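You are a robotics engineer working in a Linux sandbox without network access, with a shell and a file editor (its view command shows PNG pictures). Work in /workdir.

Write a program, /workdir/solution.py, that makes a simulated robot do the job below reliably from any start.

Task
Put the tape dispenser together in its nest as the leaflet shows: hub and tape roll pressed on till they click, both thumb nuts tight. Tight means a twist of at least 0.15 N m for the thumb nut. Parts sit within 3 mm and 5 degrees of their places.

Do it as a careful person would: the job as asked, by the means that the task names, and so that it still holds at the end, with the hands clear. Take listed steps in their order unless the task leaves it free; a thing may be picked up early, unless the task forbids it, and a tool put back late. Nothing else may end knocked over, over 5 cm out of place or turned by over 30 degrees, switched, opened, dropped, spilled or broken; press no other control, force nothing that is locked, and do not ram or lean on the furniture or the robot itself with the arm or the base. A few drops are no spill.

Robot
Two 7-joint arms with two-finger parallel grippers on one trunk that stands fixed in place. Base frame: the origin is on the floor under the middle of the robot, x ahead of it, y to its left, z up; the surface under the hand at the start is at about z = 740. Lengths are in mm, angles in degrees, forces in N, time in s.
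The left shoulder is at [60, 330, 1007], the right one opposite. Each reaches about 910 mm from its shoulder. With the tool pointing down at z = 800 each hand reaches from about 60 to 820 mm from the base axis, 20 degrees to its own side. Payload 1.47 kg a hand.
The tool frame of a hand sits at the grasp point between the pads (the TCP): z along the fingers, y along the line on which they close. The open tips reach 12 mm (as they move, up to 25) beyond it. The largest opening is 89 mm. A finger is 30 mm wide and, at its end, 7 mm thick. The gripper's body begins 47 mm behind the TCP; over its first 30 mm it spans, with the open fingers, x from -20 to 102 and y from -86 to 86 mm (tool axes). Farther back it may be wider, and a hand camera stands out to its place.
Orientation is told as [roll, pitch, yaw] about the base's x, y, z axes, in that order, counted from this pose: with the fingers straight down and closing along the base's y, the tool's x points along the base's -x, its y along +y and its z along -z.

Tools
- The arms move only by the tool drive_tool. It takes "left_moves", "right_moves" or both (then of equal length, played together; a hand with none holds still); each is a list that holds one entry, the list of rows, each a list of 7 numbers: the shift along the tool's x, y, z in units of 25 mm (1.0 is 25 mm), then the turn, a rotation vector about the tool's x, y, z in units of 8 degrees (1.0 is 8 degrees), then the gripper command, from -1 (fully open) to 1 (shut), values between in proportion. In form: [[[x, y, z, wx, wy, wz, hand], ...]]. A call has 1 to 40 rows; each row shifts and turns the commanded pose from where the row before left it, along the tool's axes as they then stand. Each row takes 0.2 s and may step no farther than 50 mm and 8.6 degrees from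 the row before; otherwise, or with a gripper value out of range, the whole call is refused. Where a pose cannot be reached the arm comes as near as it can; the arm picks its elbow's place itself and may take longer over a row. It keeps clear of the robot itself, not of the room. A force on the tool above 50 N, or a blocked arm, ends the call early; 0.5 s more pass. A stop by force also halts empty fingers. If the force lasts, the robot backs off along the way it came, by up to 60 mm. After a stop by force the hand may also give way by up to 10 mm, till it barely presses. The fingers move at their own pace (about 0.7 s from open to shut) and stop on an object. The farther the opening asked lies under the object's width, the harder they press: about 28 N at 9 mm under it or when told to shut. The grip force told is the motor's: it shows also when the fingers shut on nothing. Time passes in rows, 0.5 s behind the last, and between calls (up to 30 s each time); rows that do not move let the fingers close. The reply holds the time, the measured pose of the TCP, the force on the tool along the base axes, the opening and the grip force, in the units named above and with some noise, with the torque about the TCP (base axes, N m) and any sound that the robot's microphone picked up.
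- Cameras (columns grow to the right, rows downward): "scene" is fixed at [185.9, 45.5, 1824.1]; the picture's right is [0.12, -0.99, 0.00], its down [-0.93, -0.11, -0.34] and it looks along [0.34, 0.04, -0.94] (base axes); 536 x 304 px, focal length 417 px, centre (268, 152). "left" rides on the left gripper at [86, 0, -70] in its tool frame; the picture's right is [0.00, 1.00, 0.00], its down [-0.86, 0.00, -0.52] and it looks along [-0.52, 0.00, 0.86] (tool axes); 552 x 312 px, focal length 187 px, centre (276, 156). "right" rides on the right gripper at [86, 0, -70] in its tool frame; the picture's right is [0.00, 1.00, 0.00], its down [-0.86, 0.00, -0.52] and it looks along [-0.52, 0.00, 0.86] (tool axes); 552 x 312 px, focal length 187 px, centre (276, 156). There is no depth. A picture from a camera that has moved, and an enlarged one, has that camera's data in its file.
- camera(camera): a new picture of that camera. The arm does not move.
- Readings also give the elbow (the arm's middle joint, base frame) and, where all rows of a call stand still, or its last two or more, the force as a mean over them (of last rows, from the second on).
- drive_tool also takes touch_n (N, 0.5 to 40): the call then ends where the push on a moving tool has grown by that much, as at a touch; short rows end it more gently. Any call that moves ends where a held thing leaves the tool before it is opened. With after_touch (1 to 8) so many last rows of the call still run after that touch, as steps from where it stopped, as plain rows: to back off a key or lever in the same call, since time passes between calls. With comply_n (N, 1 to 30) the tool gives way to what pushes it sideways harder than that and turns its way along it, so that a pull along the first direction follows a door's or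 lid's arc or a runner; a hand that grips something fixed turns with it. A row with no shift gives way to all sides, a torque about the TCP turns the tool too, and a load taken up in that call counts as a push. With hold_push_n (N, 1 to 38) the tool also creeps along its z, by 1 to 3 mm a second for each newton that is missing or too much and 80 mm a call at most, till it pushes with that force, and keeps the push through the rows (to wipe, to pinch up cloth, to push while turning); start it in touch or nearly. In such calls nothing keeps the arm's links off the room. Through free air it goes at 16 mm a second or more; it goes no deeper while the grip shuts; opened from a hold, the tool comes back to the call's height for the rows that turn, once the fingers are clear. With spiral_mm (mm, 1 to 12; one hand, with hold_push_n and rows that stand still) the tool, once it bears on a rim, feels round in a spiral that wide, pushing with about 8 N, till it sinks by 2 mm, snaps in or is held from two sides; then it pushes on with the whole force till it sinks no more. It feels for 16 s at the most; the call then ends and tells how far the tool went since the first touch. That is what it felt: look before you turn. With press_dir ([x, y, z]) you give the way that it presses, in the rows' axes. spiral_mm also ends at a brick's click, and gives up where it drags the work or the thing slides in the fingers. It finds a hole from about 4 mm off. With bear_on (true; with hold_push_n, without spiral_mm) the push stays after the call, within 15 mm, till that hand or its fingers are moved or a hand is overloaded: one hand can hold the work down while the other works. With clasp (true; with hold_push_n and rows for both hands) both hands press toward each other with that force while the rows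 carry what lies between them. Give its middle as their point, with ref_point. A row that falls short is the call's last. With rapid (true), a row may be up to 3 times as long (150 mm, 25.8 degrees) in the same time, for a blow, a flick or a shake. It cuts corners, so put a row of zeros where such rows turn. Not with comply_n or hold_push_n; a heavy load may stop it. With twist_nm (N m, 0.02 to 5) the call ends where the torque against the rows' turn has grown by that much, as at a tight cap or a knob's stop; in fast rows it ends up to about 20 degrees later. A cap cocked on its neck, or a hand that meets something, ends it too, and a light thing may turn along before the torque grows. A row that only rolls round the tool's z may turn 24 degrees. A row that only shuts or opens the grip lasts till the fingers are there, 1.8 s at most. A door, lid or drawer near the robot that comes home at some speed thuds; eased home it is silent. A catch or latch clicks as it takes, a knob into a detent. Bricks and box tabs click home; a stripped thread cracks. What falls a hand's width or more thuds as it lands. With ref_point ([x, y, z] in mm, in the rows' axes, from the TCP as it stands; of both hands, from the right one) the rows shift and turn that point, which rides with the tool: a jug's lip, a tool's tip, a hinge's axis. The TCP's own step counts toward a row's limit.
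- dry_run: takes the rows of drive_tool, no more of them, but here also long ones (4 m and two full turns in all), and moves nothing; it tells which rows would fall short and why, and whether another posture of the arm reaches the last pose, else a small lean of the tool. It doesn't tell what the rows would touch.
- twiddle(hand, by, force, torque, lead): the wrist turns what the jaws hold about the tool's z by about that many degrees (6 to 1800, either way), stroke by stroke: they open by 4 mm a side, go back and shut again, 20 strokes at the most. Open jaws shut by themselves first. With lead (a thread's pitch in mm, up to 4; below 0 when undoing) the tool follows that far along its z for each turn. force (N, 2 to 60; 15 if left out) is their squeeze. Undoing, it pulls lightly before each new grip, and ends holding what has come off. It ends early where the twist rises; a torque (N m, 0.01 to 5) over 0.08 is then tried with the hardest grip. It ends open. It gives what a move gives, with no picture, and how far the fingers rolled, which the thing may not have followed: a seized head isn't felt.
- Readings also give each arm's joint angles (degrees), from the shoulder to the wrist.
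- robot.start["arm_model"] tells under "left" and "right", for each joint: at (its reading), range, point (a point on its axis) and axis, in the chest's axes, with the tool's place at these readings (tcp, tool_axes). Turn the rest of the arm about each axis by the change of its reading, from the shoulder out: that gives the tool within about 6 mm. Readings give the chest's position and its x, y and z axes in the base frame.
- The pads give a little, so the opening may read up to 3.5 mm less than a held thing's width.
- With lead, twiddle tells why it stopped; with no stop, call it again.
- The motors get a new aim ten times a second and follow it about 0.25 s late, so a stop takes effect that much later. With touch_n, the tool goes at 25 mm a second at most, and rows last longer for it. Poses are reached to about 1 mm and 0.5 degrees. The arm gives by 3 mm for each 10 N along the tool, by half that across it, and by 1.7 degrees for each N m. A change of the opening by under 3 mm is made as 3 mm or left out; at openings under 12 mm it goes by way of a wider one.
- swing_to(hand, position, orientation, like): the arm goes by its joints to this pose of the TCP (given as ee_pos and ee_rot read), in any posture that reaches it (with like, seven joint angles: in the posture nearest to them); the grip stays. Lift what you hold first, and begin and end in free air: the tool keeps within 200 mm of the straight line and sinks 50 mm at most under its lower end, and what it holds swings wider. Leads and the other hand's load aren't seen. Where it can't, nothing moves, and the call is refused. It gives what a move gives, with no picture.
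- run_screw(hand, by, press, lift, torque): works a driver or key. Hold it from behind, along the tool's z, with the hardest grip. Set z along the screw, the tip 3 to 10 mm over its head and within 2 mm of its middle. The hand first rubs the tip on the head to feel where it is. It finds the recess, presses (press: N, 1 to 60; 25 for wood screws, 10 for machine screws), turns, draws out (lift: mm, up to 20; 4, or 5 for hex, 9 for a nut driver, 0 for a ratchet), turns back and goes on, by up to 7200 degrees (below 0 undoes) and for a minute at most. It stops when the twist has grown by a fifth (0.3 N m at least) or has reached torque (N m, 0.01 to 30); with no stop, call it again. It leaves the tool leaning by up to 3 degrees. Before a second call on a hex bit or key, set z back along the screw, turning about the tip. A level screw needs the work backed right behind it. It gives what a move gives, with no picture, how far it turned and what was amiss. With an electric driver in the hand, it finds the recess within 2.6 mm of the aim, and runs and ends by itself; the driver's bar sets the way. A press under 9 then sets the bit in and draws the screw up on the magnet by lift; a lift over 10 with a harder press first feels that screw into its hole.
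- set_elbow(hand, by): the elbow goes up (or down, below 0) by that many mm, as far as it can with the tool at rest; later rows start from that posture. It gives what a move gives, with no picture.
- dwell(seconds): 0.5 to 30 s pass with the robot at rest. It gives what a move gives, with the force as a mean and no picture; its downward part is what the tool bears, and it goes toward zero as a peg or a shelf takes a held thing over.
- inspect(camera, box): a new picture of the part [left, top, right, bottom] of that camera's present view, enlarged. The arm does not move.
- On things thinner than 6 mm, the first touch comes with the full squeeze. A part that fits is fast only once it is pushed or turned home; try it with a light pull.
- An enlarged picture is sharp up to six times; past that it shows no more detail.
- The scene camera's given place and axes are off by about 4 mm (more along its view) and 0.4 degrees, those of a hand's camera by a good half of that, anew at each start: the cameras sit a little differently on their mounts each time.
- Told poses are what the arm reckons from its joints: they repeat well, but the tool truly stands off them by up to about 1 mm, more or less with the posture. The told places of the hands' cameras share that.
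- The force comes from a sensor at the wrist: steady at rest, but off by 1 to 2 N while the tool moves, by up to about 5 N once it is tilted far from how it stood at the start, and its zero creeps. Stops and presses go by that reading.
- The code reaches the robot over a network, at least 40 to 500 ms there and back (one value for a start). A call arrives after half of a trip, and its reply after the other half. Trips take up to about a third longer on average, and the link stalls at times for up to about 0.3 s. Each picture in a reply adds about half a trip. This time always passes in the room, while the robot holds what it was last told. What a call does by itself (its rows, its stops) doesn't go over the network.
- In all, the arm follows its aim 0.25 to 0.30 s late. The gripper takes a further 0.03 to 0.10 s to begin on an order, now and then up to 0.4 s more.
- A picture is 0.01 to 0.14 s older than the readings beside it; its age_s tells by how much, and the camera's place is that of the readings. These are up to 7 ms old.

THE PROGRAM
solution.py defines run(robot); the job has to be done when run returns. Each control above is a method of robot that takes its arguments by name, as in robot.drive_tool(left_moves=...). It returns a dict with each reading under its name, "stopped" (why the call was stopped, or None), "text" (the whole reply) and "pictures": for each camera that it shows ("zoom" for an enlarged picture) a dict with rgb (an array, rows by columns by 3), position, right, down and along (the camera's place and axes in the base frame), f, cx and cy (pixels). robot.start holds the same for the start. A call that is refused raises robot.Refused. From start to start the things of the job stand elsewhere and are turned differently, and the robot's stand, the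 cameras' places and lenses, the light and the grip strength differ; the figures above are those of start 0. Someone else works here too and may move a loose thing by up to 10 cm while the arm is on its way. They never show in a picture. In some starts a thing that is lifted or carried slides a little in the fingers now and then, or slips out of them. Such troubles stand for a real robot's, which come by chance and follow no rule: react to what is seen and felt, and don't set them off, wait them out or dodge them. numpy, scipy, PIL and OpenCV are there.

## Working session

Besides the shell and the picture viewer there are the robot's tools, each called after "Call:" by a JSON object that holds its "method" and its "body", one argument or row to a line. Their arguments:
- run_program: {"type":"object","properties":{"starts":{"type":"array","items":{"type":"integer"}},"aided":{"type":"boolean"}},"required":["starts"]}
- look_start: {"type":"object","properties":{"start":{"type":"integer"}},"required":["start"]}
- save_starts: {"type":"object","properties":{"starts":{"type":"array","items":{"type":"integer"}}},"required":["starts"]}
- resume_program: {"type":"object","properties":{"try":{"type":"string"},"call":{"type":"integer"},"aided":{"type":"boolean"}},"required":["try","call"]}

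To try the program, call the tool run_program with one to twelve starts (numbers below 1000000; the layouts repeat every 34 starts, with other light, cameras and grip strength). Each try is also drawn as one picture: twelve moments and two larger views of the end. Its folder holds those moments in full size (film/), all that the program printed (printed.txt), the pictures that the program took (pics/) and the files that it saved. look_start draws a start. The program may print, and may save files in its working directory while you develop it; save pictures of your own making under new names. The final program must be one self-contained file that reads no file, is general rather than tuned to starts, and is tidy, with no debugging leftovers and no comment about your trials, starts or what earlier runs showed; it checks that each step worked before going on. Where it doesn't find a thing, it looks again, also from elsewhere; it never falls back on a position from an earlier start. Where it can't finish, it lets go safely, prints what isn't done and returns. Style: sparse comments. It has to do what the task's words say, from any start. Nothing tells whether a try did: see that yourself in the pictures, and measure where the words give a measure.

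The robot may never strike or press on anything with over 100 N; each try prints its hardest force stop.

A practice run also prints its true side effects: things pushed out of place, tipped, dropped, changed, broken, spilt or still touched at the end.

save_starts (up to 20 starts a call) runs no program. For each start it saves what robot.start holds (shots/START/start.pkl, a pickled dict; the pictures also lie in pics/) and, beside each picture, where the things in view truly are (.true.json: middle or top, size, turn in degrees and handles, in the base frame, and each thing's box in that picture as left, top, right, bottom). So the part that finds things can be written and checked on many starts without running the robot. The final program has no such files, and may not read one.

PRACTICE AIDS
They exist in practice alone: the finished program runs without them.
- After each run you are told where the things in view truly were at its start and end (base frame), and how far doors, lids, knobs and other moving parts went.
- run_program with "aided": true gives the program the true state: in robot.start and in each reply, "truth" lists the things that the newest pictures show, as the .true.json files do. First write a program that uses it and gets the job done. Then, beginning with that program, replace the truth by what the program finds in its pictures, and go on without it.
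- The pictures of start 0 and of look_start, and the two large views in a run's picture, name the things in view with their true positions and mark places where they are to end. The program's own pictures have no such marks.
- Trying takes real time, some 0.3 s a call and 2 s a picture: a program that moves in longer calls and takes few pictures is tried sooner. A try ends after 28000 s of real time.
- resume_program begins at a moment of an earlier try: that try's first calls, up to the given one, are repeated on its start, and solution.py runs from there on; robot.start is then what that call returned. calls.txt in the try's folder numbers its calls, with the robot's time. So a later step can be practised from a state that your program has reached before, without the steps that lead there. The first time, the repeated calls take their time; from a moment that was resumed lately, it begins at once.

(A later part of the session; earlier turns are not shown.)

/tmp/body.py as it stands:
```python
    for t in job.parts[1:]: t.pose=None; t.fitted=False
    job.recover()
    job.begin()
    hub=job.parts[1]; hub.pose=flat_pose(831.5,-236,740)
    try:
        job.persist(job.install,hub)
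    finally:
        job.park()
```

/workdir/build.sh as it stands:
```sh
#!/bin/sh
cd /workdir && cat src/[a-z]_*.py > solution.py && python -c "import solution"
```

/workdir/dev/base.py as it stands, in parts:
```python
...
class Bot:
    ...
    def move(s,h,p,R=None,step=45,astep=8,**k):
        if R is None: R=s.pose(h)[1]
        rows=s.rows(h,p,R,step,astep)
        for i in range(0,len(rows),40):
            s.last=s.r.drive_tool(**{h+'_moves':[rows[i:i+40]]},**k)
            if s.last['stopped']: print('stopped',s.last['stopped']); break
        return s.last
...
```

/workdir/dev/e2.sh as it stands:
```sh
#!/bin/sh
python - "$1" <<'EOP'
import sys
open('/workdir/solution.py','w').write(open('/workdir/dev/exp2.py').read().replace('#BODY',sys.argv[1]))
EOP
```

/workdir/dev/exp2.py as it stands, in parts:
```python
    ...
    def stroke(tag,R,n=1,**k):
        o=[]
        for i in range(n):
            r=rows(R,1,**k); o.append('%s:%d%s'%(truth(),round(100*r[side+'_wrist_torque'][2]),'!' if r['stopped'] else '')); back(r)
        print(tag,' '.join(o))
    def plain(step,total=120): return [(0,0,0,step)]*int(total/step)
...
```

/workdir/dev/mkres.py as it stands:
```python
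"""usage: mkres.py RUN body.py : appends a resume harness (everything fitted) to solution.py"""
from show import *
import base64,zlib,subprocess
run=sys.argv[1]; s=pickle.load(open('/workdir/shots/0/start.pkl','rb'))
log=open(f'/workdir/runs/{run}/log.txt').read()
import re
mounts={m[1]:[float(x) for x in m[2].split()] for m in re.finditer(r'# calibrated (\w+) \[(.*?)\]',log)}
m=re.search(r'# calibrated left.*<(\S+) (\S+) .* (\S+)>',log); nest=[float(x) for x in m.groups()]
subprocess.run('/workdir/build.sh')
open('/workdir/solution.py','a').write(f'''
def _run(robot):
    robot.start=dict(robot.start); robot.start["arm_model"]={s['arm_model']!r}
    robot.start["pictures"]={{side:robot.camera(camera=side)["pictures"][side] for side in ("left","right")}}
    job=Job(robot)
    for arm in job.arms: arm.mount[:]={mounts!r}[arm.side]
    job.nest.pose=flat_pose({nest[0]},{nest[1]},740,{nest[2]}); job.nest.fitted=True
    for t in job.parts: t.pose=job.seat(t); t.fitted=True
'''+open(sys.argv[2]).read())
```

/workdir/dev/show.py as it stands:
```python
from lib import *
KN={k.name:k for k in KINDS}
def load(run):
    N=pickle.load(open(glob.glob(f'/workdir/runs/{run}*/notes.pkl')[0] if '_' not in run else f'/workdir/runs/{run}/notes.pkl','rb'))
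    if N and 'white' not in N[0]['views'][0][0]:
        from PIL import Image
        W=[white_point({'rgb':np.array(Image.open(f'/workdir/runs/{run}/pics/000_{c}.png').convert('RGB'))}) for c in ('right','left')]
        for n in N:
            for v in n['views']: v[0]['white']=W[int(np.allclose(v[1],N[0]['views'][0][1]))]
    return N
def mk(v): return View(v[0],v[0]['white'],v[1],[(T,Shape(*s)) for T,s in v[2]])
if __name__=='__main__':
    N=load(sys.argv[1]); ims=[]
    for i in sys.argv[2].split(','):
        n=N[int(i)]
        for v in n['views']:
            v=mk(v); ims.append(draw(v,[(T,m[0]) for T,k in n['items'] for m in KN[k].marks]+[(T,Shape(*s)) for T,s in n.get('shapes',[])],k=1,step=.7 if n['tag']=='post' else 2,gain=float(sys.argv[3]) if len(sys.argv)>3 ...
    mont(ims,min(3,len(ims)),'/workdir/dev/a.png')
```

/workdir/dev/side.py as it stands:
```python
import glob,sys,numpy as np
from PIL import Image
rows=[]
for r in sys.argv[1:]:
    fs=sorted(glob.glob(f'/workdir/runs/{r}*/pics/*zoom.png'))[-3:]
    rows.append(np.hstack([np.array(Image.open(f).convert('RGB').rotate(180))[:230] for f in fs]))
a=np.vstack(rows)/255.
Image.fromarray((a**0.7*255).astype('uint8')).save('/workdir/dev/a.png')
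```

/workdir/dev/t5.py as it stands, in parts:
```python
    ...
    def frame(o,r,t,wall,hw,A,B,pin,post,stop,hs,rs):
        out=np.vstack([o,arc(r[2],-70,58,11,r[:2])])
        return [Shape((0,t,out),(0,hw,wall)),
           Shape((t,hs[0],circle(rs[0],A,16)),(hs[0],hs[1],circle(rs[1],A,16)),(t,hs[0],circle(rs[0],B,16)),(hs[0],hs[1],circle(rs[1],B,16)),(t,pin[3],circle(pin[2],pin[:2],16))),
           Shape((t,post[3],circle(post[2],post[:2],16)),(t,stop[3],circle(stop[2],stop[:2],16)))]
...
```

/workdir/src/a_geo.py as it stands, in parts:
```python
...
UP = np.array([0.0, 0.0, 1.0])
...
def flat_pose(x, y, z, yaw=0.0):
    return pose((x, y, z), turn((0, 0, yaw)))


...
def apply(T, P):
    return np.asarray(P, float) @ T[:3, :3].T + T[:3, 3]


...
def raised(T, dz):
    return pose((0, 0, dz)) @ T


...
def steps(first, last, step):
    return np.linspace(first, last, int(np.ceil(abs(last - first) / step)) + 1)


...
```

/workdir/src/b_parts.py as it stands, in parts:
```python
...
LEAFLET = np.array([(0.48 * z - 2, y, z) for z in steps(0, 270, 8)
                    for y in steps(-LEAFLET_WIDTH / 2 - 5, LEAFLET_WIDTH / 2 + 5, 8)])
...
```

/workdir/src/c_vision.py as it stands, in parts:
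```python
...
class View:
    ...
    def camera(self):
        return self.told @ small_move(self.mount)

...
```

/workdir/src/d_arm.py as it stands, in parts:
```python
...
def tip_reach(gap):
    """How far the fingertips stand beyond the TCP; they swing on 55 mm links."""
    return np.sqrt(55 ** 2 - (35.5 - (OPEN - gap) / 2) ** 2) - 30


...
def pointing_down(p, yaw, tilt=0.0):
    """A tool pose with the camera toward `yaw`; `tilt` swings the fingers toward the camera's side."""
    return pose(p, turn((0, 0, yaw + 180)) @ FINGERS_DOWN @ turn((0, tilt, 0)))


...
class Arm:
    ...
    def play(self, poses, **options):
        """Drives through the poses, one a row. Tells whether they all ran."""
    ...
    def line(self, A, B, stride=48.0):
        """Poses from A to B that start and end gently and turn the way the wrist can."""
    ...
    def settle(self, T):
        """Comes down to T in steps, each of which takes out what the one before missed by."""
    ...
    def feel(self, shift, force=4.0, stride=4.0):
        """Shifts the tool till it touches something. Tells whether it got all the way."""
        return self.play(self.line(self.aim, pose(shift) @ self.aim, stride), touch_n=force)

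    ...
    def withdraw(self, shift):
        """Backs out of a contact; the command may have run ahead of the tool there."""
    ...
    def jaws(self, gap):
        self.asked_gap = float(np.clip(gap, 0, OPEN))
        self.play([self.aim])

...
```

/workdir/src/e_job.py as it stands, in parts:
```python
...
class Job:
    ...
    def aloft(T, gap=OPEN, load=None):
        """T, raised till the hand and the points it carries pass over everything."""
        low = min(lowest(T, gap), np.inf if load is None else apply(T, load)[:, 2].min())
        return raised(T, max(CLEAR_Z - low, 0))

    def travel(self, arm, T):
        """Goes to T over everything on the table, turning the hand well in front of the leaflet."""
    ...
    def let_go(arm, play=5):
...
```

Call:
{"method": "run_program", "body": {
  "starts": [174,175,176,177,178,179],
  "aided": true
}}

```text
start 174: the program ran to its end; ended at 1154 s after 805 calls; force stops 0; side effects: none; picture: runs/062_start174/film.png
truly, at the start (base frame, mm): dispenser frame middle [642.0, 376.0, 776.0], turned -178.0 degrees; guide sleeve middle [508.0, 119.0, 765.0], turned -9.0 degrees; rubber roller middle [459.0, 166.0, 765.0], turned 176.0 degrees; palm cover middle [587.0, 254.0, 765.0], turned -156.0 degrees; side plate middle [681.0, -420.0, 746.0], turned -120.0 degrees; roll hub middle [417.0, -13.0, 759.0], turned 27.0 degrees; spare tape roll middle [410.0, -265.0, 764.0], turned 159.0 degrees; thumb nut middle [616.0, -275.0, 746.0], turned -68.0 degrees; thumb nut middle [745.0, -355.0, 746.0], turned -29.0 degrees; plate rest middle [710.0, -130.0, 747.0], turned -90.0 degrees; dispenser leaflet middle [887.0, -27.0, 873.0], turned -94.0 degrees
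truly, at the end (base frame, mm): dispenser frame middle [593.0, 41.0, 788.0], turned -90.0 degrees; guide sleeve middle [545.0, 68.0, 783.0], turned -10.0 degrees; rubber roller middle [557.0, 92.0, 783.0], turned -154.0 degrees; palm cover middle [628.0, 14.0, 783.0], turned -90.0 degrees; side plate middle [594.0, 81.0, 815.0], turned -90.0 degrees; roll hub middle [590.0, 15.0, 777.0], turned 27.0 degrees; spare tape roll middle [590.0, 15.0, 784.0], turned -172.0 degrees; thumb nut middle [557.0, 93.0, 818.0], turned -89.0 degrees; thumb nut middle [631.0, 58.0, 819.0], turned -21.0 degrees; plate rest middle [710.0, -130.0, 747.0], turned -90.0 degrees; dispenser leaflet middle [887.0, -27.0, 873.0], turned -94.0 degrees

A 2057:1 2117:1 2178:2 2181:1! 2182:1! 2182:1 2182:1 2182:1 2181:1! 
B 2141:3! 2161:3! 2189:3 2202:3 2213:3 2212:3!

start 175: the program ran to its end; ended at 1369 s after 911 calls; force stops 1, the hardest at 50 N; side effects: none; picture: runs/062_start175/film.png
truly, at the start (base frame, mm): dispenser frame middle [520.0, 271.0, 776.0], turned -34.0 degrees; guide sleeve middle [734.0, 177.0, 765.0], turned 175.0 degrees; rubber roller middle [733.0, 302.0, 765.0], turned 75.0 degrees; palm cover middle [709.0, 6.0, 765.0], turned 119.0 degrees; side plate middle [719.0, -212.0, 757.0], turned 68.0 degrees; roll hub middle [444.0, 93.0, 759.0], turned 74.0 degrees; spare tape roll middle [480.0, -321.0, 764.0], turned 106.0 degrees; thumb nut middle [548.0, -203.0, 746.0], turned 177.0 degrees; thumb nut middle [664.0, -310.0, 746.0], turned -72.0 degrees; plate rest middle [665.0, -190.0, 747.0], turned -59.0 degrees
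truly, at the end (base frame, mm): dispenser frame middle [594.0, 42.0, 788.0], turned -90.0 degrees; guide sleeve middle [545.0, 70.0, 783.0], turned 159.0 degrees; rubber roller middle [558.0, 94.0, 783.0], turned -28.0 degrees; palm cover middle [628.0, 15.0, 783.0], turned -90.0 degrees; side plate middle [594.0, 81.0, 815.0], turned -90.0 degrees; roll hub middle [591.0, 16.0, 777.0], turned 68.0 degrees; spare tape roll middle [591.0, 16.0, 784.0], turned 135.0 degrees; thumb nut middle [557.0, 93.0, 818.0], turned 180.0 degrees; thumb nut middle [631.0, 58.0, 819.0], turned -140.0 degrees; plate rest middle [665.0, -190.0, 747.0], turned -59.0 degrees; dispenser leaflet middle [912.0, 35.0, 873.0], turned -89.0 degrees

B 2162:4 2257:4! 2272:4! 2306:4 2309:4 2311:4 2310:4! 
A 2049:5 2058:5! 2087:5! 2115:5 2138:5 2159:4 2158:4!

start 176: the program ran to its end; ended at 1011 s after 668 calls; force stops 0; side effects: none; picture: runs/062_start176/film.png
truly, at the start (base frame, mm): dispenser frame middle [536.0, 366.0, 776.0], turned -23.0 degrees; guide sleeve middle [740.0, 43.0, 765.0], turned 64.0 degrees; rubber roller middle [450.0, -9.0, 765.0], turned 177.0 degrees; palm cover middle [709.0, 183.0, 765.0], turned -125.0 degrees; side plate middle [776.0, -253.0, 752.0], turned 41.0 degrees; roll hub middle [341.0, -30.0, 759.0], turned 150.0 degrees; spare tape roll middle [576.0, -303.0, 764.0], turned -28.0 degrees; thumb nut middle [342.0, -218.0, 746.0], turned 39.0 degrees; thumb nut middle [748.0, -264.0, 746.0], turned -109.0 degrees; plate rest middle [710.0, -130.0, 747.0], turned -90.0 degrees
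truly, at the end (base frame, mm): dispenser frame middle [593.0, 41.0, 788.0], turned -91.0 degrees; guide sleeve middle [546.0, 69.0, 783.0], turned 120.0 degrees; rubber roller middle [558.0, 93.0, 783.0], turned -152.0 degrees; palm cover middle [629.0, 14.0, 783.0], turned -89.0 degrees; side plate middle [594.0, 80.0, 815.0], turned -90.0 degrees; roll hub middle [590.0, 15.0, 777.0], turned 149.0 degrees; spare tape roll middle [590.0, 15.0, 784.0], turned 1.0 degrees; thumb nut middle [557.0, 93.0, 818.0], turned 11.0 degrees; thumb nut middle [631.0, 57.0, 819.0], turned -117.0 degrees; plate rest middle [710.0, -130.0, 747.0], turned -90.0 degrees; dispenser leaflet middle [911.0, 74.0, 873.0], turned -89.0 degrees

A 2019:2 2084:2 2127:1! 2157:2 2167:2! 2172:2! 2173:2 2173:2 2173:2 2171:2! 
B 2145:3! 2169:3! 2210:4 2219:4 2230:4 2230:4!

start 177: the program ran to its end; ended at 1224 s after 779 calls; force stops 0; side effects: none; picture: runs/062_start177/film.png
truly, at the start (base frame, mm): dispenser frame middle [521.0, 251.0, 776.0], turned -4.0 degrees; guide sleeve middle [679.0, 126.0, 765.0], turned -78.0 degrees; rubber roller middle [669.0, 219.0, 765.0], turned -55.0 degrees; palm cover middle [779.0, 165.0, 765.0], turned -103.0 degrees; side plate middle [749.0, 11.0, 754.0], turned -91.0 degrees; roll hub middle [479.0, 69.0, 759.0], turned -67.0 degrees; spare tape roll middle [495.0, -259.0, 764.0], turned -72.0 degrees; thumb nut middle [564.0, -153.0, 746.0], turned -25.0 degrees; thumb nut middle [684.0, -197.0, 746.0], turned 74.0 degrees
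truly, at the end (base frame, mm): dispenser frame middle [643.0, -9.0, 789.0], turned -89.0 degrees; guide sleeve middle [595.0, 18.0, 783.0], turned -100.0 degrees; rubber roller middle [606.0, 43.0, 783.0], turned 146.0 degrees; palm cover middle [677.0, -34.0, 783.0], turned -90.0 degrees; side plate middle [643.0, 31.0, 815.0], turned -89.0 degrees; roll hub middle [641.0, -35.0, 777.0], turned -96.0 degrees; spare tape roll middle [641.0, -35.0, 784.0], turned -55.0 degrees; thumb nut middle [681.0, 9.0, 819.0], turned -170.0 degrees; thumb nut middle [606.0, 43.0, 818.0], turned 82.0 degrees; plate rest middle [760.0, -180.0, 747.0], turned -90.0 degrees; dispenser leaflet middle [959.0, 9.0, 873.0], turned -88.0 degrees

B 2154:4! 2184:4 2259:4! 2267:4! 2304:4 2318:4 2325:4 2325:4! 
A 1959:5! 1989:5 1992:5! 2021:5 2022:5! 2050:5 2051:5! 2058:5! 2091:5 2117:5 2126:5 2125:5!

start 178: the program ran to its end; ended at 2098 s after 1079 calls; force stops 0; side effects: none; picture: runs/062_start178/film.png
truly, at the start (base frame, mm): dispenser frame middle [655.0, 170.0, 776.0], turned -179.0 degrees; guide sleeve middle [461.0, 24.0, 765.0], turned -127.0 degrees; rubber roller middle [641.0, 292.0, 765.0], turned 177.0 degrees; palm cover middle [496.0, 124.0, 765.0], turned 178.0 degrees; side plate middle [497.0, -67.0, 753.0], turned 46.0 degrees; roll hub middle [578.0, -251.0, 759.0], turned 177.0 degrees; spare tape roll middle [453.0, -327.0, 764.0], turned 108.0 degrees; thumb nut middle [443.0, -200.0, 746.0], turned -159.0 degrees; thumb nut middle [815.0, -326.0, 746.0], turned -27.0 degrees; plate rest middle [710.0, -230.0, 747.0], turned -90.0 degrees
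truly, at the end (base frame, mm): dispenser frame middle [594.0, -59.0, 788.0], turned -90.0 degrees; guide sleeve middle [546.0, -31.0, 783.0], turned -124.0 degrees; rubber roller middle [558.0, -7.0, 783.0], turned 71.0 degrees; palm cover middle [626.0, -86.0, 783.0], turned -93.0 degrees; side plate middle [595.0, -20.0, 817.0], turned -90.0 degrees; roll hub middle [590.0, -85.0, 777.0], turned 177.0 degrees; spare tape roll middle [590.0, -85.0, 784.0], turned 138.0 degrees; thumb nut middle [631.0, -42.0, 818.0], turned -1.0 degrees; thumb nut middle [815.0, -326.0, 746.0], turned -27.0 degrees; plate rest middle [710.0, -230.0, 747.0], turned -90.0 degrees; dispenser leaflet middle [896.0, 31.0, 873.0], turned -87.0 degrees

B 2159:4 2258:4! 2267:4! 2288:4 2305:4 2319:4 2318:4! 
B 2519:4! 2519:4! 2528:4 2532:4 2535:4 2534:4! 
B 2519:4! 2521:4! 2530:4 2534:4 2538:4 2537:4! 
B 2878:4! 2879:4! 2890:4 2894:4 2897:4 2896:4! the thumb nut does not get tight

start 179: the program ran to its end; ended at 1227 s after 694 calls; force stops 0; side effects: none; picture: runs/062_start179/film.png
truly, at the start (base frame, mm): dispenser frame middle [384.0, 275.0, 776.0], turned 100.0 degrees; guide sleeve middle [726.0, 101.0, 765.0], turned -21.0 degrees; rubber roller middle [703.0, 276.0, 765.0], turned 168.0 degrees; palm cover middle [613.0, 504.0, 765.0], turned 134.0 degrees; side plate middle [678.0, -185.0, 746.0], turned 142.0 degrees; roll hub middle [406.0, 101.0, 759.0], turned 135.0 degrees; spare tape roll middle [464.0, -234.0, 764.0], turned -9.0 degrees; thumb nut middle [497.0, 102.0, 746.0], turned -166.0 degrees; thumb nut middle [737.0, 43.0, 746.0], turned -126.0 degrees; plate rest middle [710.0, -30.0, 747.0], turned -90.0 degrees
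truly, at the end (base frame, mm): dispenser frame middle [593.0, 140.0, 788.0], turned -90.0 degrees; guide sleeve middle [546.0, 168.0, 783.0], turned 18.0 degrees; rubber roller middle [557.0, 193.0, 783.0], turned 34.0 degrees; palm cover middle [627.0, 114.0, 783.0], turned -91.0 degrees; side plate middle [594.0, 180.0, 815.0], turned -90.0 degrees; roll hub middle [590.0, 114.0, 777.0], turned 136.0 degrees; spare tape roll middle [590.0, 114.0, 784.0], turned 19.0 degrees; thumb nut middle [631.0, 157.0, 819.0], turned 117.0 degrees; thumb nut middle [557.0, 192.0, 818.0], turned -122.0 degrees; plate rest middle [710.0, -30.0, 747.0], turned -90.0 degrees; dispenser leaflet middle [915.0, 185.0, 873.0], turned -90.0 degrees

A 2047:1 2113:1 2167:2! 2171:2! 2172:2 2172:2 2172:2 2171:2! 
B 2142:3! 2172:3! 2195:4 2214:4 2224:4 2223:4!
```

```bash
cd /workdir && grep -n -A3 "^# stroke" runs/062_start175/log.txt | tail -5 | cut -c1-150; cat dev/body_press.py
cat > /tmp/body.txt <<'EOF'
stroke('A',plain(2,56),8)
EOF
dev/e2.sh "$(cat /tmp/body.txt)"
```

```text
--
1537:# stroke 2223.64 1.12 False [0.00 -0.70 -0.10] 22.40 
1538-883 drive_tool left_moves=1 -> t=1329.0 [556.4,94.1,841.6] [0.2,-0.2,-164.5] [-0.1,0.0,-0.6] [0.0,-0.01,0.01] 26.4 [22.1,23.5,3.6,107.6,-1.5,49.0
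1539-884 drive_tool left_moves=2 -> t=1329.9 [556.4,95.2,841.6] [0.2,-0.2,-163.5] [-0.3,-0.1,-0.6] [0.03,-0.03,-0.01] 26.4 [22.2,23.3,3.4,107.8,-1.4,4
1540-885 drive_tool left_moves=6 -> t=1331.7 [556.7,95.3,864.9] [0.2,-0.2,-163.5] [-0.2,-0.1,-0.8] [0.01,-0.02,-0.01] 26.4 [22.1,21.4,3.5,106.6,-1.2,5
    job.leaflet = apply(flat_pose(815, 20, 740, 0), LEAFLET)
    arm = job.arms[1]
    def tilt():
        return [(x['tilt'], x['centre'], x['foot_top_z']) for x in robot.camera(camera='right')['truth'] if x['name'] == 'side plate']
    job.let_go(arm)
    top = apply(job.plate.pose, (*RIB_MIDDLE, 13))
    T = pointing_down(top + tip_reach(0) * UP, -25)
    job.travel(arm, job.aloft(T)); arm.jaws(0); arm.settle(raised(T, 6)); arm.feel(-8 * UP, 3, 2)
    for f in (5, 10, 20, 30):
        arm.play([arm.aim] * 5, hold_push_n=f, bear_on=True)
        print(f, arm.force, arm.tool[2, 3].round(1), tilt())
    arm.withdraw(12 * UP); print(tilt())
    for s in (2, 10, 30):
        robot.dwell(seconds=s); print(s, tilt())
```

Call:
{"method": "resume_program", "body": {
  "try": "062_start175",
  "call": 884,
  "aided": true
}}

```text
start 175: the program ran to its end; ended at 1416 s after 44 calls; force stops 1, the hardest at 50 N; side effects: none; picture: runs/063_start175/film.png
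truly, at the start (base frame, mm): dispenser frame middle [520.0, 271.0, 776.0], turned -34.0 degrees; guide sleeve middle [734.0, 177.0, 765.0], turned 175.0 degrees; rubber roller middle [733.0, 302.0, 765.0], turned 75.0 degrees; palm cover middle [709.0, 6.0, 765.0], turned 119.0 degrees; side plate middle [719.0, -212.0, 757.0], turned 68.0 degrees; roll hub middle [444.0, 93.0, 759.0], turned 74.0 degrees; spare tape roll middle [480.0, -321.0, 764.0], turned 106.0 degrees; thumb nut middle [548.0, -203.0, 746.0], turned 177.0 degrees; thumb nut middle [664.0, -310.0, 746.0], turned -72.0 degrees; plate rest middle [665.0, -190.0, 747.0], turned -59.0 degrees
truly, at the end (base frame, mm): dispenser frame middle [593.0, 41.0, 788.0], turned -91.0 degrees; rubber roller middle [558.0, 94.0, 783.0], turned -29.0 degrees; palm cover middle [625.0, 14.0, 783.0], turned -94.0 degrees; side plate middle [594.0, 81.0, 815.0], turned -91.0 degrees; roll hub middle [589.0, 15.0, 777.0], turned 67.0 degrees; spare tape roll middle [589.0, 15.0, 784.0], turned 135.0 degrees; thumb nut middle [557.0, 94.0, 818.0], turned 178.0 degrees; thumb nut middle [631.0, 58.0, 819.0], turned -140.0 degrees; plate rest middle [665.0, -190.0, 747.0], turned -59.0 degrees; dispenser leaflet middle [912.0, 35.0, 873.0], turned -89.0 degrees
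[(0,88),(4,15)]0 grip 27.5 179.0 [556.   95.  841.6]
A 2:18 2:18 2:17 2:16 2:16 2:16 2:19 2:19
1
```

```bash
cd /workdir && cat > dev/head_x.py <<'EOF'
    job.leaflet = apply(flat_pose(815, 20, 740, 0), LEAFLET)
    arm = min(job.arms, key=lambda a: a.tool[2, 3]); other = job.arms[arm is job.arms[0]]
    first = arm.tool.copy(); st = {'s': 0}
    def truth():
        t = robot.camera(camera=arm.side)['truth']
        n = min((x for x in t if x['name'] == 'thumb nut'), key=lambda x: np.hypot(*(x['centre'][:2] - first[:2, 3])))
        st['s'] += (st.get('y', n['yaw']) - n['yaw'] + 150) % 360 - 150; st['y'] = n['yaw']
        return '%d%s' % (st['s'], str([(x['tilt'], int(x['centre'][2]) - 800) for x in t if x['name'] == 'side plate']).replace(' ', '')[1:-1])
    def turn_by(n, step):
        arm.jaws(0); o = []
        for i in range(n):
            arm.play([arm.aim @ flat_pose(0, 0, a / 360, a) for a in steps(0, step, 4 if abs(step) < 30 else 20)[1:]])
            tq = robot.dwell(seconds=0.5)[arm.side + '_wrist_torque'][2]
            o.append('%s:%d' % (truth(), round(100 * tq)))
        arm.jaws(27); arm.play([first @ flat_pose(0, 0, 0, a) for a in steps(n * step, 0, 22)]); print(*o)
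    arm.asked_gap = 27; truth()
EOF
cat dev/head_x.py - > /tmp/b.py <<'EOF'
    turn_by(1, 120); turn_by(3, 30)
    job.let_go(arm)
    top = apply(job.frame.pose, (-77, 22, 61))
    T = pointing_down(top + tip_reach(0) * UP, -30)
    job.travel(arm, job.aloft(T)); arm.jaws(0); arm.settle(raised(T, 16)); arm.feel(-18 * UP, 3, 2)
    for f in (5, 15):
        arm.play([arm.aim] * 5, hold_push_n=f, bear_on=True)
        print(f, arm.force, (arm.tool[2, 3] - T[2, 3]).round(1), truth(), arm.heard)
    arm.withdraw(30 * UP); print(truth())
    arm.jaws(29); arm.move(raised(first, 30)); arm.settle(raised(first, 12)); arm.feel(-12 * UP)
    turn_by(8, 8)
EOF
cd dev && python mkres.py 042_start180 /tmp/b.py
```

```text
(no output)
```

Call:
{"method": "resume_program", "body": {
  "try": "048_start180",
  "call": 380,
  "aided": true
}}

```text
start 180: the program ran to its end; ended at 625 s after 71 calls; force stops 0; side effects: none; picture: runs/064_start180/film.png
truly, at the start (base frame, mm): dispenser frame middle [416.0, 262.0, 776.0], turned -143.0 degrees; guide sleeve middle [556.0, 239.0, 765.0], turned 126.0 degrees; rubber roller middle [731.0, 214.0, 765.0], turned -168.0 degrees; palm cover middle [726.0, 89.0, 765.0], turned 161.0 degrees; side plate middle [364.0, -199.0, 746.0], turned 56.0 degrees; roll hub middle [495.0, -119.0, 759.0], turned 26.0 degrees; spare tape roll middle [584.0, -340.0, 764.0], turned 0.0 degrees; thumb nut middle [748.0, -318.0, 746.0], turned 178.0 degrees; thumb nut middle [598.0, -257.0, 746.0], turned -106.0 degrees
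truly, at the end (base frame, mm): dispenser frame middle [593.0, 41.0, 788.0], turned -91.0 degrees; guide sleeve middle [546.0, 69.0, 783.0], turned 110.0 degrees; rubber roller middle [558.0, 94.0, 783.0], turned 102.0 degrees; palm cover middle [626.0, 14.0, 783.0], turned -93.0 degrees; side plate middle [595.0, 81.0, 817.0], turned -92.0 degrees; roll hub middle [590.0, 15.0, 777.0], turned 39.0 degrees; spare tape roll middle [590.0, 15.0, 784.0], turned 29.0 degrees; thumb nut middle [748.0, -318.0, 746.0], turned 178.0 degrees; thumb nut middle [631.0, 57.0, 819.0], turned -165.0 degrees; plate rest middle [710.0, -130.0, 747.0], turned -90.0 degrees; dispenser leaflet middle [906.0, 19.0, 873.0], turned -90.0 degrees
119(2,16):-1
149(3,16):-2 179(3,16):-1 209(3,16):-2
5 [-0.4 -0.4  5.4] 1.3 209(2,15) 
15 [-3.8 -3.2 15.3] 1.1 209(1,16) 
209(3,16)
217(3,16):-1 225(3,16):-2 233(4,16):0 241(4,17):1 249(4,17):4 257(4,17):3 265(4,17):4 273(4,17):6
```

```bash
cd /workdir && cat dev/head_x.py - > /tmp/b.py <<'EOF'
    turn_by(1, 120); turn_by(1, 120); turn_by(2, 30)
    job.let_go(arm)
    top = apply(job.frame.pose, (-77, 22, 61))
    T = pointing_down(top + tip_reach(0) * UP, -30)
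    job.travel(arm, job.aloft(T)); arm.jaws(0); arm.settle(raised(T, 16)); arm.feel(-18 * UP, 3, 2)
    for f in (5, 10, 15, 22, 30):
        arm.play([arm.aim] * 5, hold_push_n=f, bear_on=True)
        print(f, arm.force, (arm.tool[2, 3] - T[2, 3]).round(1), truth(), arm.heard)
    arm.withdraw(30 * UP); print(truth())
    arm.jaws(29); arm.move(raised(first, 30)); arm.settle(raised(first, 12)); arm.feel(-12 * UP)
    turn_by(12, 8); turn_by(12, 8); turn_by(5,-8)
EOF
cd dev && python mkres.py 042_start180 /tmp/b.py
```

```text
(no output)
```

Call:
{"method": "resume_program", "body": {
  "try": "048_start180",
  "call": 380,
  "aided": true
}}

```text
start 180: the program ran to its end; ended at 693 s after 149 calls; force stops 0; side effects: none; picture: runs/065_start180/film.png
truly, at the start (base frame, mm): dispenser frame middle [416.0, 262.0, 776.0], turned -143.0 degrees; guide sleeve middle [556.0, 239.0, 765.0], turned 126.0 degrees; rubber roller middle [731.0, 214.0, 765.0], turned -168.0 degrees; palm cover middle [726.0, 89.0, 765.0], turned 161.0 degrees; side plate middle [364.0, -199.0, 746.0], turned 56.0 degrees; roll hub middle [495.0, -119.0, 759.0], turned 26.0 degrees; spare tape roll middle [584.0, -340.0, 764.0], turned 0.0 degrees; thumb nut middle [748.0, -318.0, 746.0], turned 178.0 degrees; thumb nut middle [598.0, -257.0, 746.0], turned -106.0 degrees
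truly, at the end (base frame, mm): dispenser frame middle [593.0, 41.0, 788.0], turned -89.0 degrees; guide sleeve middle [544.0, 68.0, 783.0], turned 112.0 degrees; rubber roller middle [556.0, 93.0, 783.0], turned 104.0 degrees; palm cover middle [626.0, 15.0, 783.0], turned -92.0 degrees; side plate middle [594.0, 81.0, 817.0], turned -89.0 degrees; roll hub middle [590.0, 15.0, 777.0], turned 41.0 degrees; spare tape roll middle [590.0, 15.0, 784.0], turned 31.0 degrees; thumb nut middle [748.0, -318.0, 746.0], turned 178.0 degrees; thumb nut middle [631.0, 59.0, 818.0], turned 145.0 degrees; plate rest middle [710.0, -130.0, 747.0], turned -90.0 degrees; dispenser leaflet middle [906.0, 19.0, 873.0], turned -90.0 degrees
119(2,16):-2
239(4,18):2
270(4,17):4 286(4,18):6
5 [-2.3 -1.4  5.1] 1.4 285(2,16) 
10 [-3.2 -2.3  9.6] 1.3 285(2,16) 
15 [-5.1 -2.5 15.3] 1.7 285(1,16) 
22 [-5.6 -3.1 21.9] 1.6 285(1,16) 
30 [-6.6 -3.3 29.5] 1.8 284(2,16) 
284(4,18)
292(4,17):12 299(4,17):9 307(4,17):11 310(4,17):11 312(4,17):11 313(4,17):10 314(4,17):12 316(4,17):13 318(4,17):13 320(4,17):13 321(4,17):13 322(4,17):14
323(4,17):14 326(4,17):16 327(4,18):16 328(4,18):14 328(4,18):13 330(4,18):16 331(4,18):16 331(4,18):14 331(4,18):15 332(4,18):19 333(4,18):15 333(4,17):14
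331(4,17):-4 330(4,17):-6 328(4,18):-4 325(4,18):-6 323(4,17):2
```

```bash
cd /workdir && cat dev/head_x.py - > /tmp/b.py <<'EOF'
    turn_by(1, 120); turn_by(5, 8)
    def bear(force, yaw=-12, by=12):
        T = pointing_down(first[:3, 3], yaw)
        arm.move(T); arm.feel(-7 * UP, 3, 1.5); print('touch', (arm.tool - T)[:3, 3].round(1), arm.force, truth())
        arm.play([arm.aim] * 6, hold_push_n=force, bear_on=True); print('push', (arm.tool - T)[:3, 3].round(1), arm.force, truth())
        arm.asked_gap = 0
        arm.play([arm.aim] * 4 + [arm.aim @ flat_pose(0, 0, 0, a) for a in steps(0, by, 2)], hold_push_n=force, twist_nm=0.6)
        print('turn', (arm.tool - T)[:3, 3].round(1), arm.force, arm.gap, bool(arm.stopped), truth())
        arm.jaws(27); print('open', (arm.tool - T)[:3, 3].round(1), arm.force)
        arm.aim = arm.tool; arm.withdraw(T[:3, 3] - arm.tool[:3, 3]); arm.move(first)
        turn_by(4, 6)
    bear(10); bear(16); bear(22)
EOF
cd dev && python mkres.py 042_start180 /tmp/b.py
```

```text
(no output)
```

Call:
{"method": "resume_program", "body": {
  "try": "042_start180",
  "call": 561,
  "aided": true
}}

```text
start 180: the program ran to its end; ended at 883 s after 66 calls; force stops 0; side effects: td plate is still touched; picture: runs/066_start180/film.png
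truly, at the start (base frame, mm): dispenser frame middle [416.0, 262.0, 776.0], turned -143.0 degrees; guide sleeve middle [556.0, 239.0, 765.0], turned 126.0 degrees; rubber roller middle [731.0, 214.0, 765.0], turned -168.0 degrees; palm cover middle [726.0, 89.0, 765.0], turned 161.0 degrees; side plate middle [364.0, -199.0, 746.0], turned 56.0 degrees; roll hub middle [495.0, -119.0, 759.0], turned 26.0 degrees; spare tape roll middle [584.0, -340.0, 764.0], turned 0.0 degrees; thumb nut middle [748.0, -318.0, 746.0], turned 178.0 degrees; thumb nut middle [598.0, -257.0, 746.0], turned -106.0 degrees
truly, at the end (base frame, mm): dispenser frame middle [594.0, 41.0, 788.0], turned -90.0 degrees; guide sleeve middle [546.0, 69.0, 783.0], turned 112.0 degrees; rubber roller middle [558.0, 94.0, 783.0], turned 101.0 degrees; palm cover middle [626.0, 14.0, 783.0], turned -94.0 degrees; side plate middle [595.0, 81.0, 815.0], turned -91.0 degrees; roll hub middle [590.0, 15.0, 777.0], turned 40.0 degrees; spare tape roll middle [590.0, 15.0, 784.0], turned 29.0 degrees; thumb nut middle [632.0, 58.0, 819.0], turned -178.0 degrees; thumb nut middle [558.0, 93.0, 818.0], turned -132.0 degrees; plate rest middle [710.0, -130.0, 747.0], turned -90.0 degrees; dispenser leaflet middle [906.0, 19.0, 873.0], turned -90.0 degrees
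119(2,15):-2
127(3,15):1 135(3,15):3 143(3,15):7 151(2,15):0 159(2,15):2
touch [ 0.3 -0.4 -0.8] [-0.6 -0.4  0.1] 158(2,15)
push [ 0.9  2.1 -2.2] [-2.   0.1  9.3] 158(2,15)
turn [ 1.5  1.  -0.8] [-1.9 -1.4  9.8] 22.9 False 171(1,16)
open [ 1.6  1.2 -0.4] [-0.4  0.1 -0.8]
171(2,15):6 176(2,15):6 183(2,15):8 189(2,15):9
touch [-2.6 -0.8 -0.9] [-1.8 -0.3  2. ] 187(2,15)
push [-1.7  2.8 -3.1] [-4.9  1.  15.1] 187(2,15)
turn [-0.5  2.1 -1.3] [-4.2 -0.1 14.9] 23.1 False 199(1,16)
open [-2.   1.1 -1.8] [-2.6 -1.   0. ]
; bear(22)
              ~~~~^^^^
  File "solution.py", line 1702, in bear
    arm.aim = arm.tool; arm.withdraw(T[:3, 3] - arm.tool[:3, 3]); arm.move(first)
                                                                  ~~~~~~~~^^^^^^^
  File "solution.py", line 767, in move
    raise Trouble(f"the {self.side} arm was stopped: {self.stopped}")
<run_path>.Trouble: the right arm was stopped: stopped in row 3 (right hand): the held thing left the tool; the commanded pose is now the measured one
```

```bash
cd /workdir && cat dev/head_x.py - > /tmp/b.py <<'EOF'
    first = raised(first, 3); arm.move(first)
    turn_by(1, 120); turn_by(4, 20)
    def bear(force, yaw=-8, by=24):
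        T = pointing_down(first[:3, 3], yaw)
        arm.move(T); arm.feel(-7 * UP, 3, 1.5)
        arm.play([arm.aim] * 6, hold_push_n=force, bear_on=True); print('push', (arm.tool - T)[:3, 3].round(1), arm.force, truth(), end=' ')
        arm.asked_gap = 0
        arm.play([arm.aim] * 4 + [arm.aim @ flat_pose(0, 0, 0, a) for a in steps(0, by, 2)], hold_push_n=force, twist_nm=0.8)
        print('turn', (arm.tool - T)[:3, 3].round(1), arm.force, arm.gap, bool(arm.stopped), truth(), end=' ')
        arm.jaws(28); arm.play([arm.aim] * 3)
        arm.aim = arm.tool; arm.withdraw(T[:3, 3] - arm.tool[:3, 3]); arm.play(arm.line(arm.aim, first) + [first])
        arm.aim = arm.tool; arm.play(arm.line(arm.aim, first) + [first])
        turn_by(2, 5)
    for f in (12, 12, 16, 16, 16, 16, 16, 16): bear(f)
EOF
cd dev && python mkres.py 042_start180 /tmp/b.py
```

```text
(no output)
```

Call:
{"method": "resume_program", "body": {
  "try": "042_start180",
  "call": 561,
  "aided": true
}}

```text
start 180: the program ran to its end; ended at 1099 s after 201 calls; force stops 0; side effects: none; picture: runs/067_start180/film.png
truly, at the start (base frame, mm): dispenser frame middle [416.0, 262.0, 776.0], turned -143.0 degrees; guide sleeve middle [556.0, 239.0, 765.0], turned 126.0 degrees; rubber roller middle [731.0, 214.0, 765.0], turned -168.0 degrees; palm cover middle [726.0, 89.0, 765.0], turned 161.0 degrees; side plate middle [364.0, -199.0, 746.0], turned 56.0 degrees; roll hub middle [495.0, -119.0, 759.0], turned 26.0 degrees; spare tape roll middle [584.0, -340.0, 764.0], turned 0.0 degrees; thumb nut middle [748.0, -318.0, 746.0], turned 178.0 degrees; thumb nut middle [598.0, -257.0, 746.0], turned -106.0 degrees
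truly, at the end (base frame, mm): dispenser frame middle [593.0, 41.0, 788.0], turned -91.0 degrees; guide sleeve middle [546.0, 70.0, 783.0], turned 116.0 degrees; rubber roller middle [558.0, 94.0, 783.0], turned 102.0 degrees; palm cover middle [625.0, 14.0, 783.0], turned -94.0 degrees; side plate middle [594.0, 81.0, 815.0], turned -91.0 degrees; roll hub middle [590.0, 15.0, 777.0], turned 39.0 degrees; spare tape roll middle [590.0, 15.0, 784.0], turned 29.0 degrees; thumb nut middle [631.0, 58.0, 819.0], turned 39.0 degrees; thumb nut middle [558.0, 94.0, 818.0], turned -128.0 degrees; plate rest middle [710.0, -130.0, 747.0], turned -90.0 degrees; dispenser leaflet middle [906.0, 19.0, 873.0], turned -90.0 degrees
120(2,15):-4
140(3,15):2 160(3,15):5 171(4,15):7 186(4,15):7
push [ 1.2  1.3 -5.2] [-2.9 -1.  12.2] 186(2,15) turn [ 1.6  0.2 -4.1] [-2.5 -1.7 12. ] 22.9 False 211(1,16) 211(4,15):12 212(4,15):11
push [ 1.2  2.  -5.2] [-4.  -1.7 11.3] 212(1,15) turn [ 1.8  0.8 -4. ] [-3.3 -2.3 11.5] 23.1 False 236(1,16) 236(5,15):13 238(5,15):14
push [ 1.1  2.1 -5.3] [-4.2 -1.3 15. ] 237(1,15) turn [ 2.4  1.5 -4.1] [-3.2 -1.5 16. ] 23.1 False 260(1,16) 261(5,15):19 262(5,15):19
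push [ 1.3  3.  -5.2] [-4.8 -1.1 15.6] 261(1,16) turn [ 1.8  2.2 -3.9] [-4.3 -2.1 15.6] 22.9 False 283(1,16) 285(5,15):22 285(5,15):1
push [ 1.4  2.5 -5.7] [-4.7 -1.1 15.4] 285(1,16) turn [ 2.2  1.7 -4.2] [-4.  -2.4 16.6] 22.4 False 306(1,16) 297(5,15):20 297(5,15):24
push [ 1.4  2.2 -5.6] [-3.8 -1.2 15.2] 296(1,16) turn [ 2.3  1.5 -4.1] [-3.  -2.1 14.9] 23.1 False 320(1,16) 319(4,15):37 319(4,15):30
push [ 1.2  2.7 -5.8] [-4.7 -0.9 15.1] 319(2,15) turn [ 2.3  1.6 -4.3] [-4.3 -2.5 15.6] 22.9 False 341(1,16) 340(4,15):24 340(5,15):19
push [ 0.9  3.  -6. ] [-5.2 -0.4 15.2] 340(2,15) turn [ 2.2  2.6 -4.2] [-4.4 -1.1 16.2] 23.1 False 358(2,17) 342(5,15):26 342(5,15):20
```

```bash
cd /workdir && python dev/side.py 050 051 052; for i in 050 051 052; do head -2 runs/${i}_start180/calls.txt | head -1; wc -l runs/${i}_start180/calls.txt; done
```

```text
1 2.2 s drive_tool
716 runs/050_start180/calls.txt
1 2.2 s drive_tool
285 runs/051_start180/calls.txt
1 2.2 s drive_tool
678 runs/052_start180/calls.txt
```

View /workdir/dev/a.png

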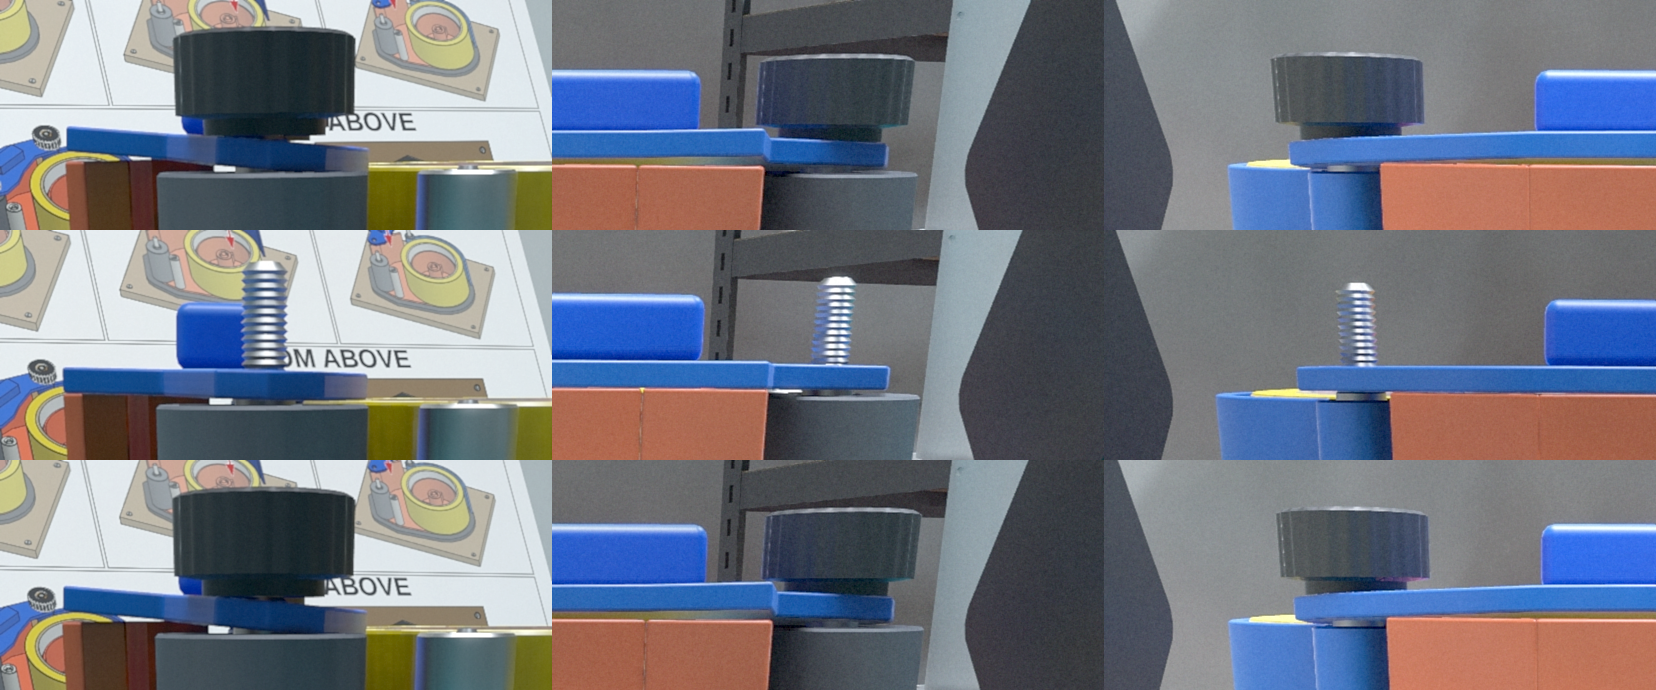

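```bash
cd /workdir && cat dev/head_x.py - > /tmp/b.py <<'EOF'
    first = raised(first, 3); arm.move(first @ flat_pose(0,0,0,60))
    for i in range(5):
        r = robot.twiddle(hand=arm.side, by=200, force=60, torque=(0.2, 0.3, 0.5, 0.5, 0.5)[i], lead=1)
        print(truth(), r['t'], r[arm.side + '_ee_pos'], [l for l in r['text'].splitlines() if not l.startswith(('left', 'right', 't:', 'chest', 'truth', 'stops so far'))])
EOF
cd dev && python mkres.py 042_start180 /tmp/b.py
```

```text
(no output)
```

Call:
{"method": "resume_program", "body": {
  "try": "042_start180",
  "call": 561,
  "aided": true
}}

```text
start 180: the program ran to its end; ended at 909 s after 14 calls; force stops 0; side effects: none; picture: runs/068_start180/film.png
truly, at the start (base frame, mm): dispenser frame middle [416.0, 262.0, 776.0], turned -143.0 degrees; guide sleeve middle [556.0, 239.0, 765.0], turned 126.0 degrees; rubber roller middle [731.0, 214.0, 765.0], turned -168.0 degrees; palm cover middle [726.0, 89.0, 765.0], turned 161.0 degrees; side plate middle [364.0, -199.0, 746.0], turned 56.0 degrees; roll hub middle [495.0, -119.0, 759.0], turned 26.0 degrees; spare tape roll middle [584.0, -340.0, 764.0], turned 0.0 degrees; thumb nut middle [748.0, -318.0, 746.0], turned 178.0 degrees; thumb nut middle [598.0, -257.0, 746.0], turned -106.0 degrees
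truly, at the end (base frame, mm): dispenser frame middle [593.0, 41.0, 788.0], turned -91.0 degrees; rubber roller middle [558.0, 94.0, 783.0], turned 101.0 degrees; palm cover middle [625.0, 14.0, 783.0], turned -94.0 degrees; side plate middle [594.0, 81.0, 815.0], turned -91.0 degrees; roll hub middle [589.0, 15.0, 777.0], turned 39.0 degrees; spare tape roll middle [589.0, 15.0, 784.0], turned 29.0 degrees; thumb nut middle [631.0, 58.0, 819.0], turned 141.0 degrees; thumb nut middle [558.0, 94.0, 818.0], turned -132.0 degrees; plate rest middle [710.0, -130.0, 747.0], turned -90.0 degrees; dispenser leaflet middle [906.0, 19.0, 873.0], turned -90.0 degrees
165(3,15) 827.7 [631.1, 57.9, 841.3] ['fingers rolled: 151.0', 'strokes: 3', 'stopped: the twist at the wrist rose to the torque asked for']
181(4,15) 840.4 [631.0, 57.1, 840.8] ['fingers rolled: 10.0', 'strokes: 2', 'stopped: the twist at the wrist rose to the torque asked for']
220(4,15) 860.8 [631.0, 58.1, 840.9] ['fingers rolled: 200.0', 'strokes: 2']
232(5,15) 880.2 [631.3, 57.5, 840.5] ['fingers rolled: 200.0', 'strokes: 2']
240(5,15) 908.6 [630.9, 57.7, 840.3] ['fingers rolled: 200.0', 'strokes: 3']
```

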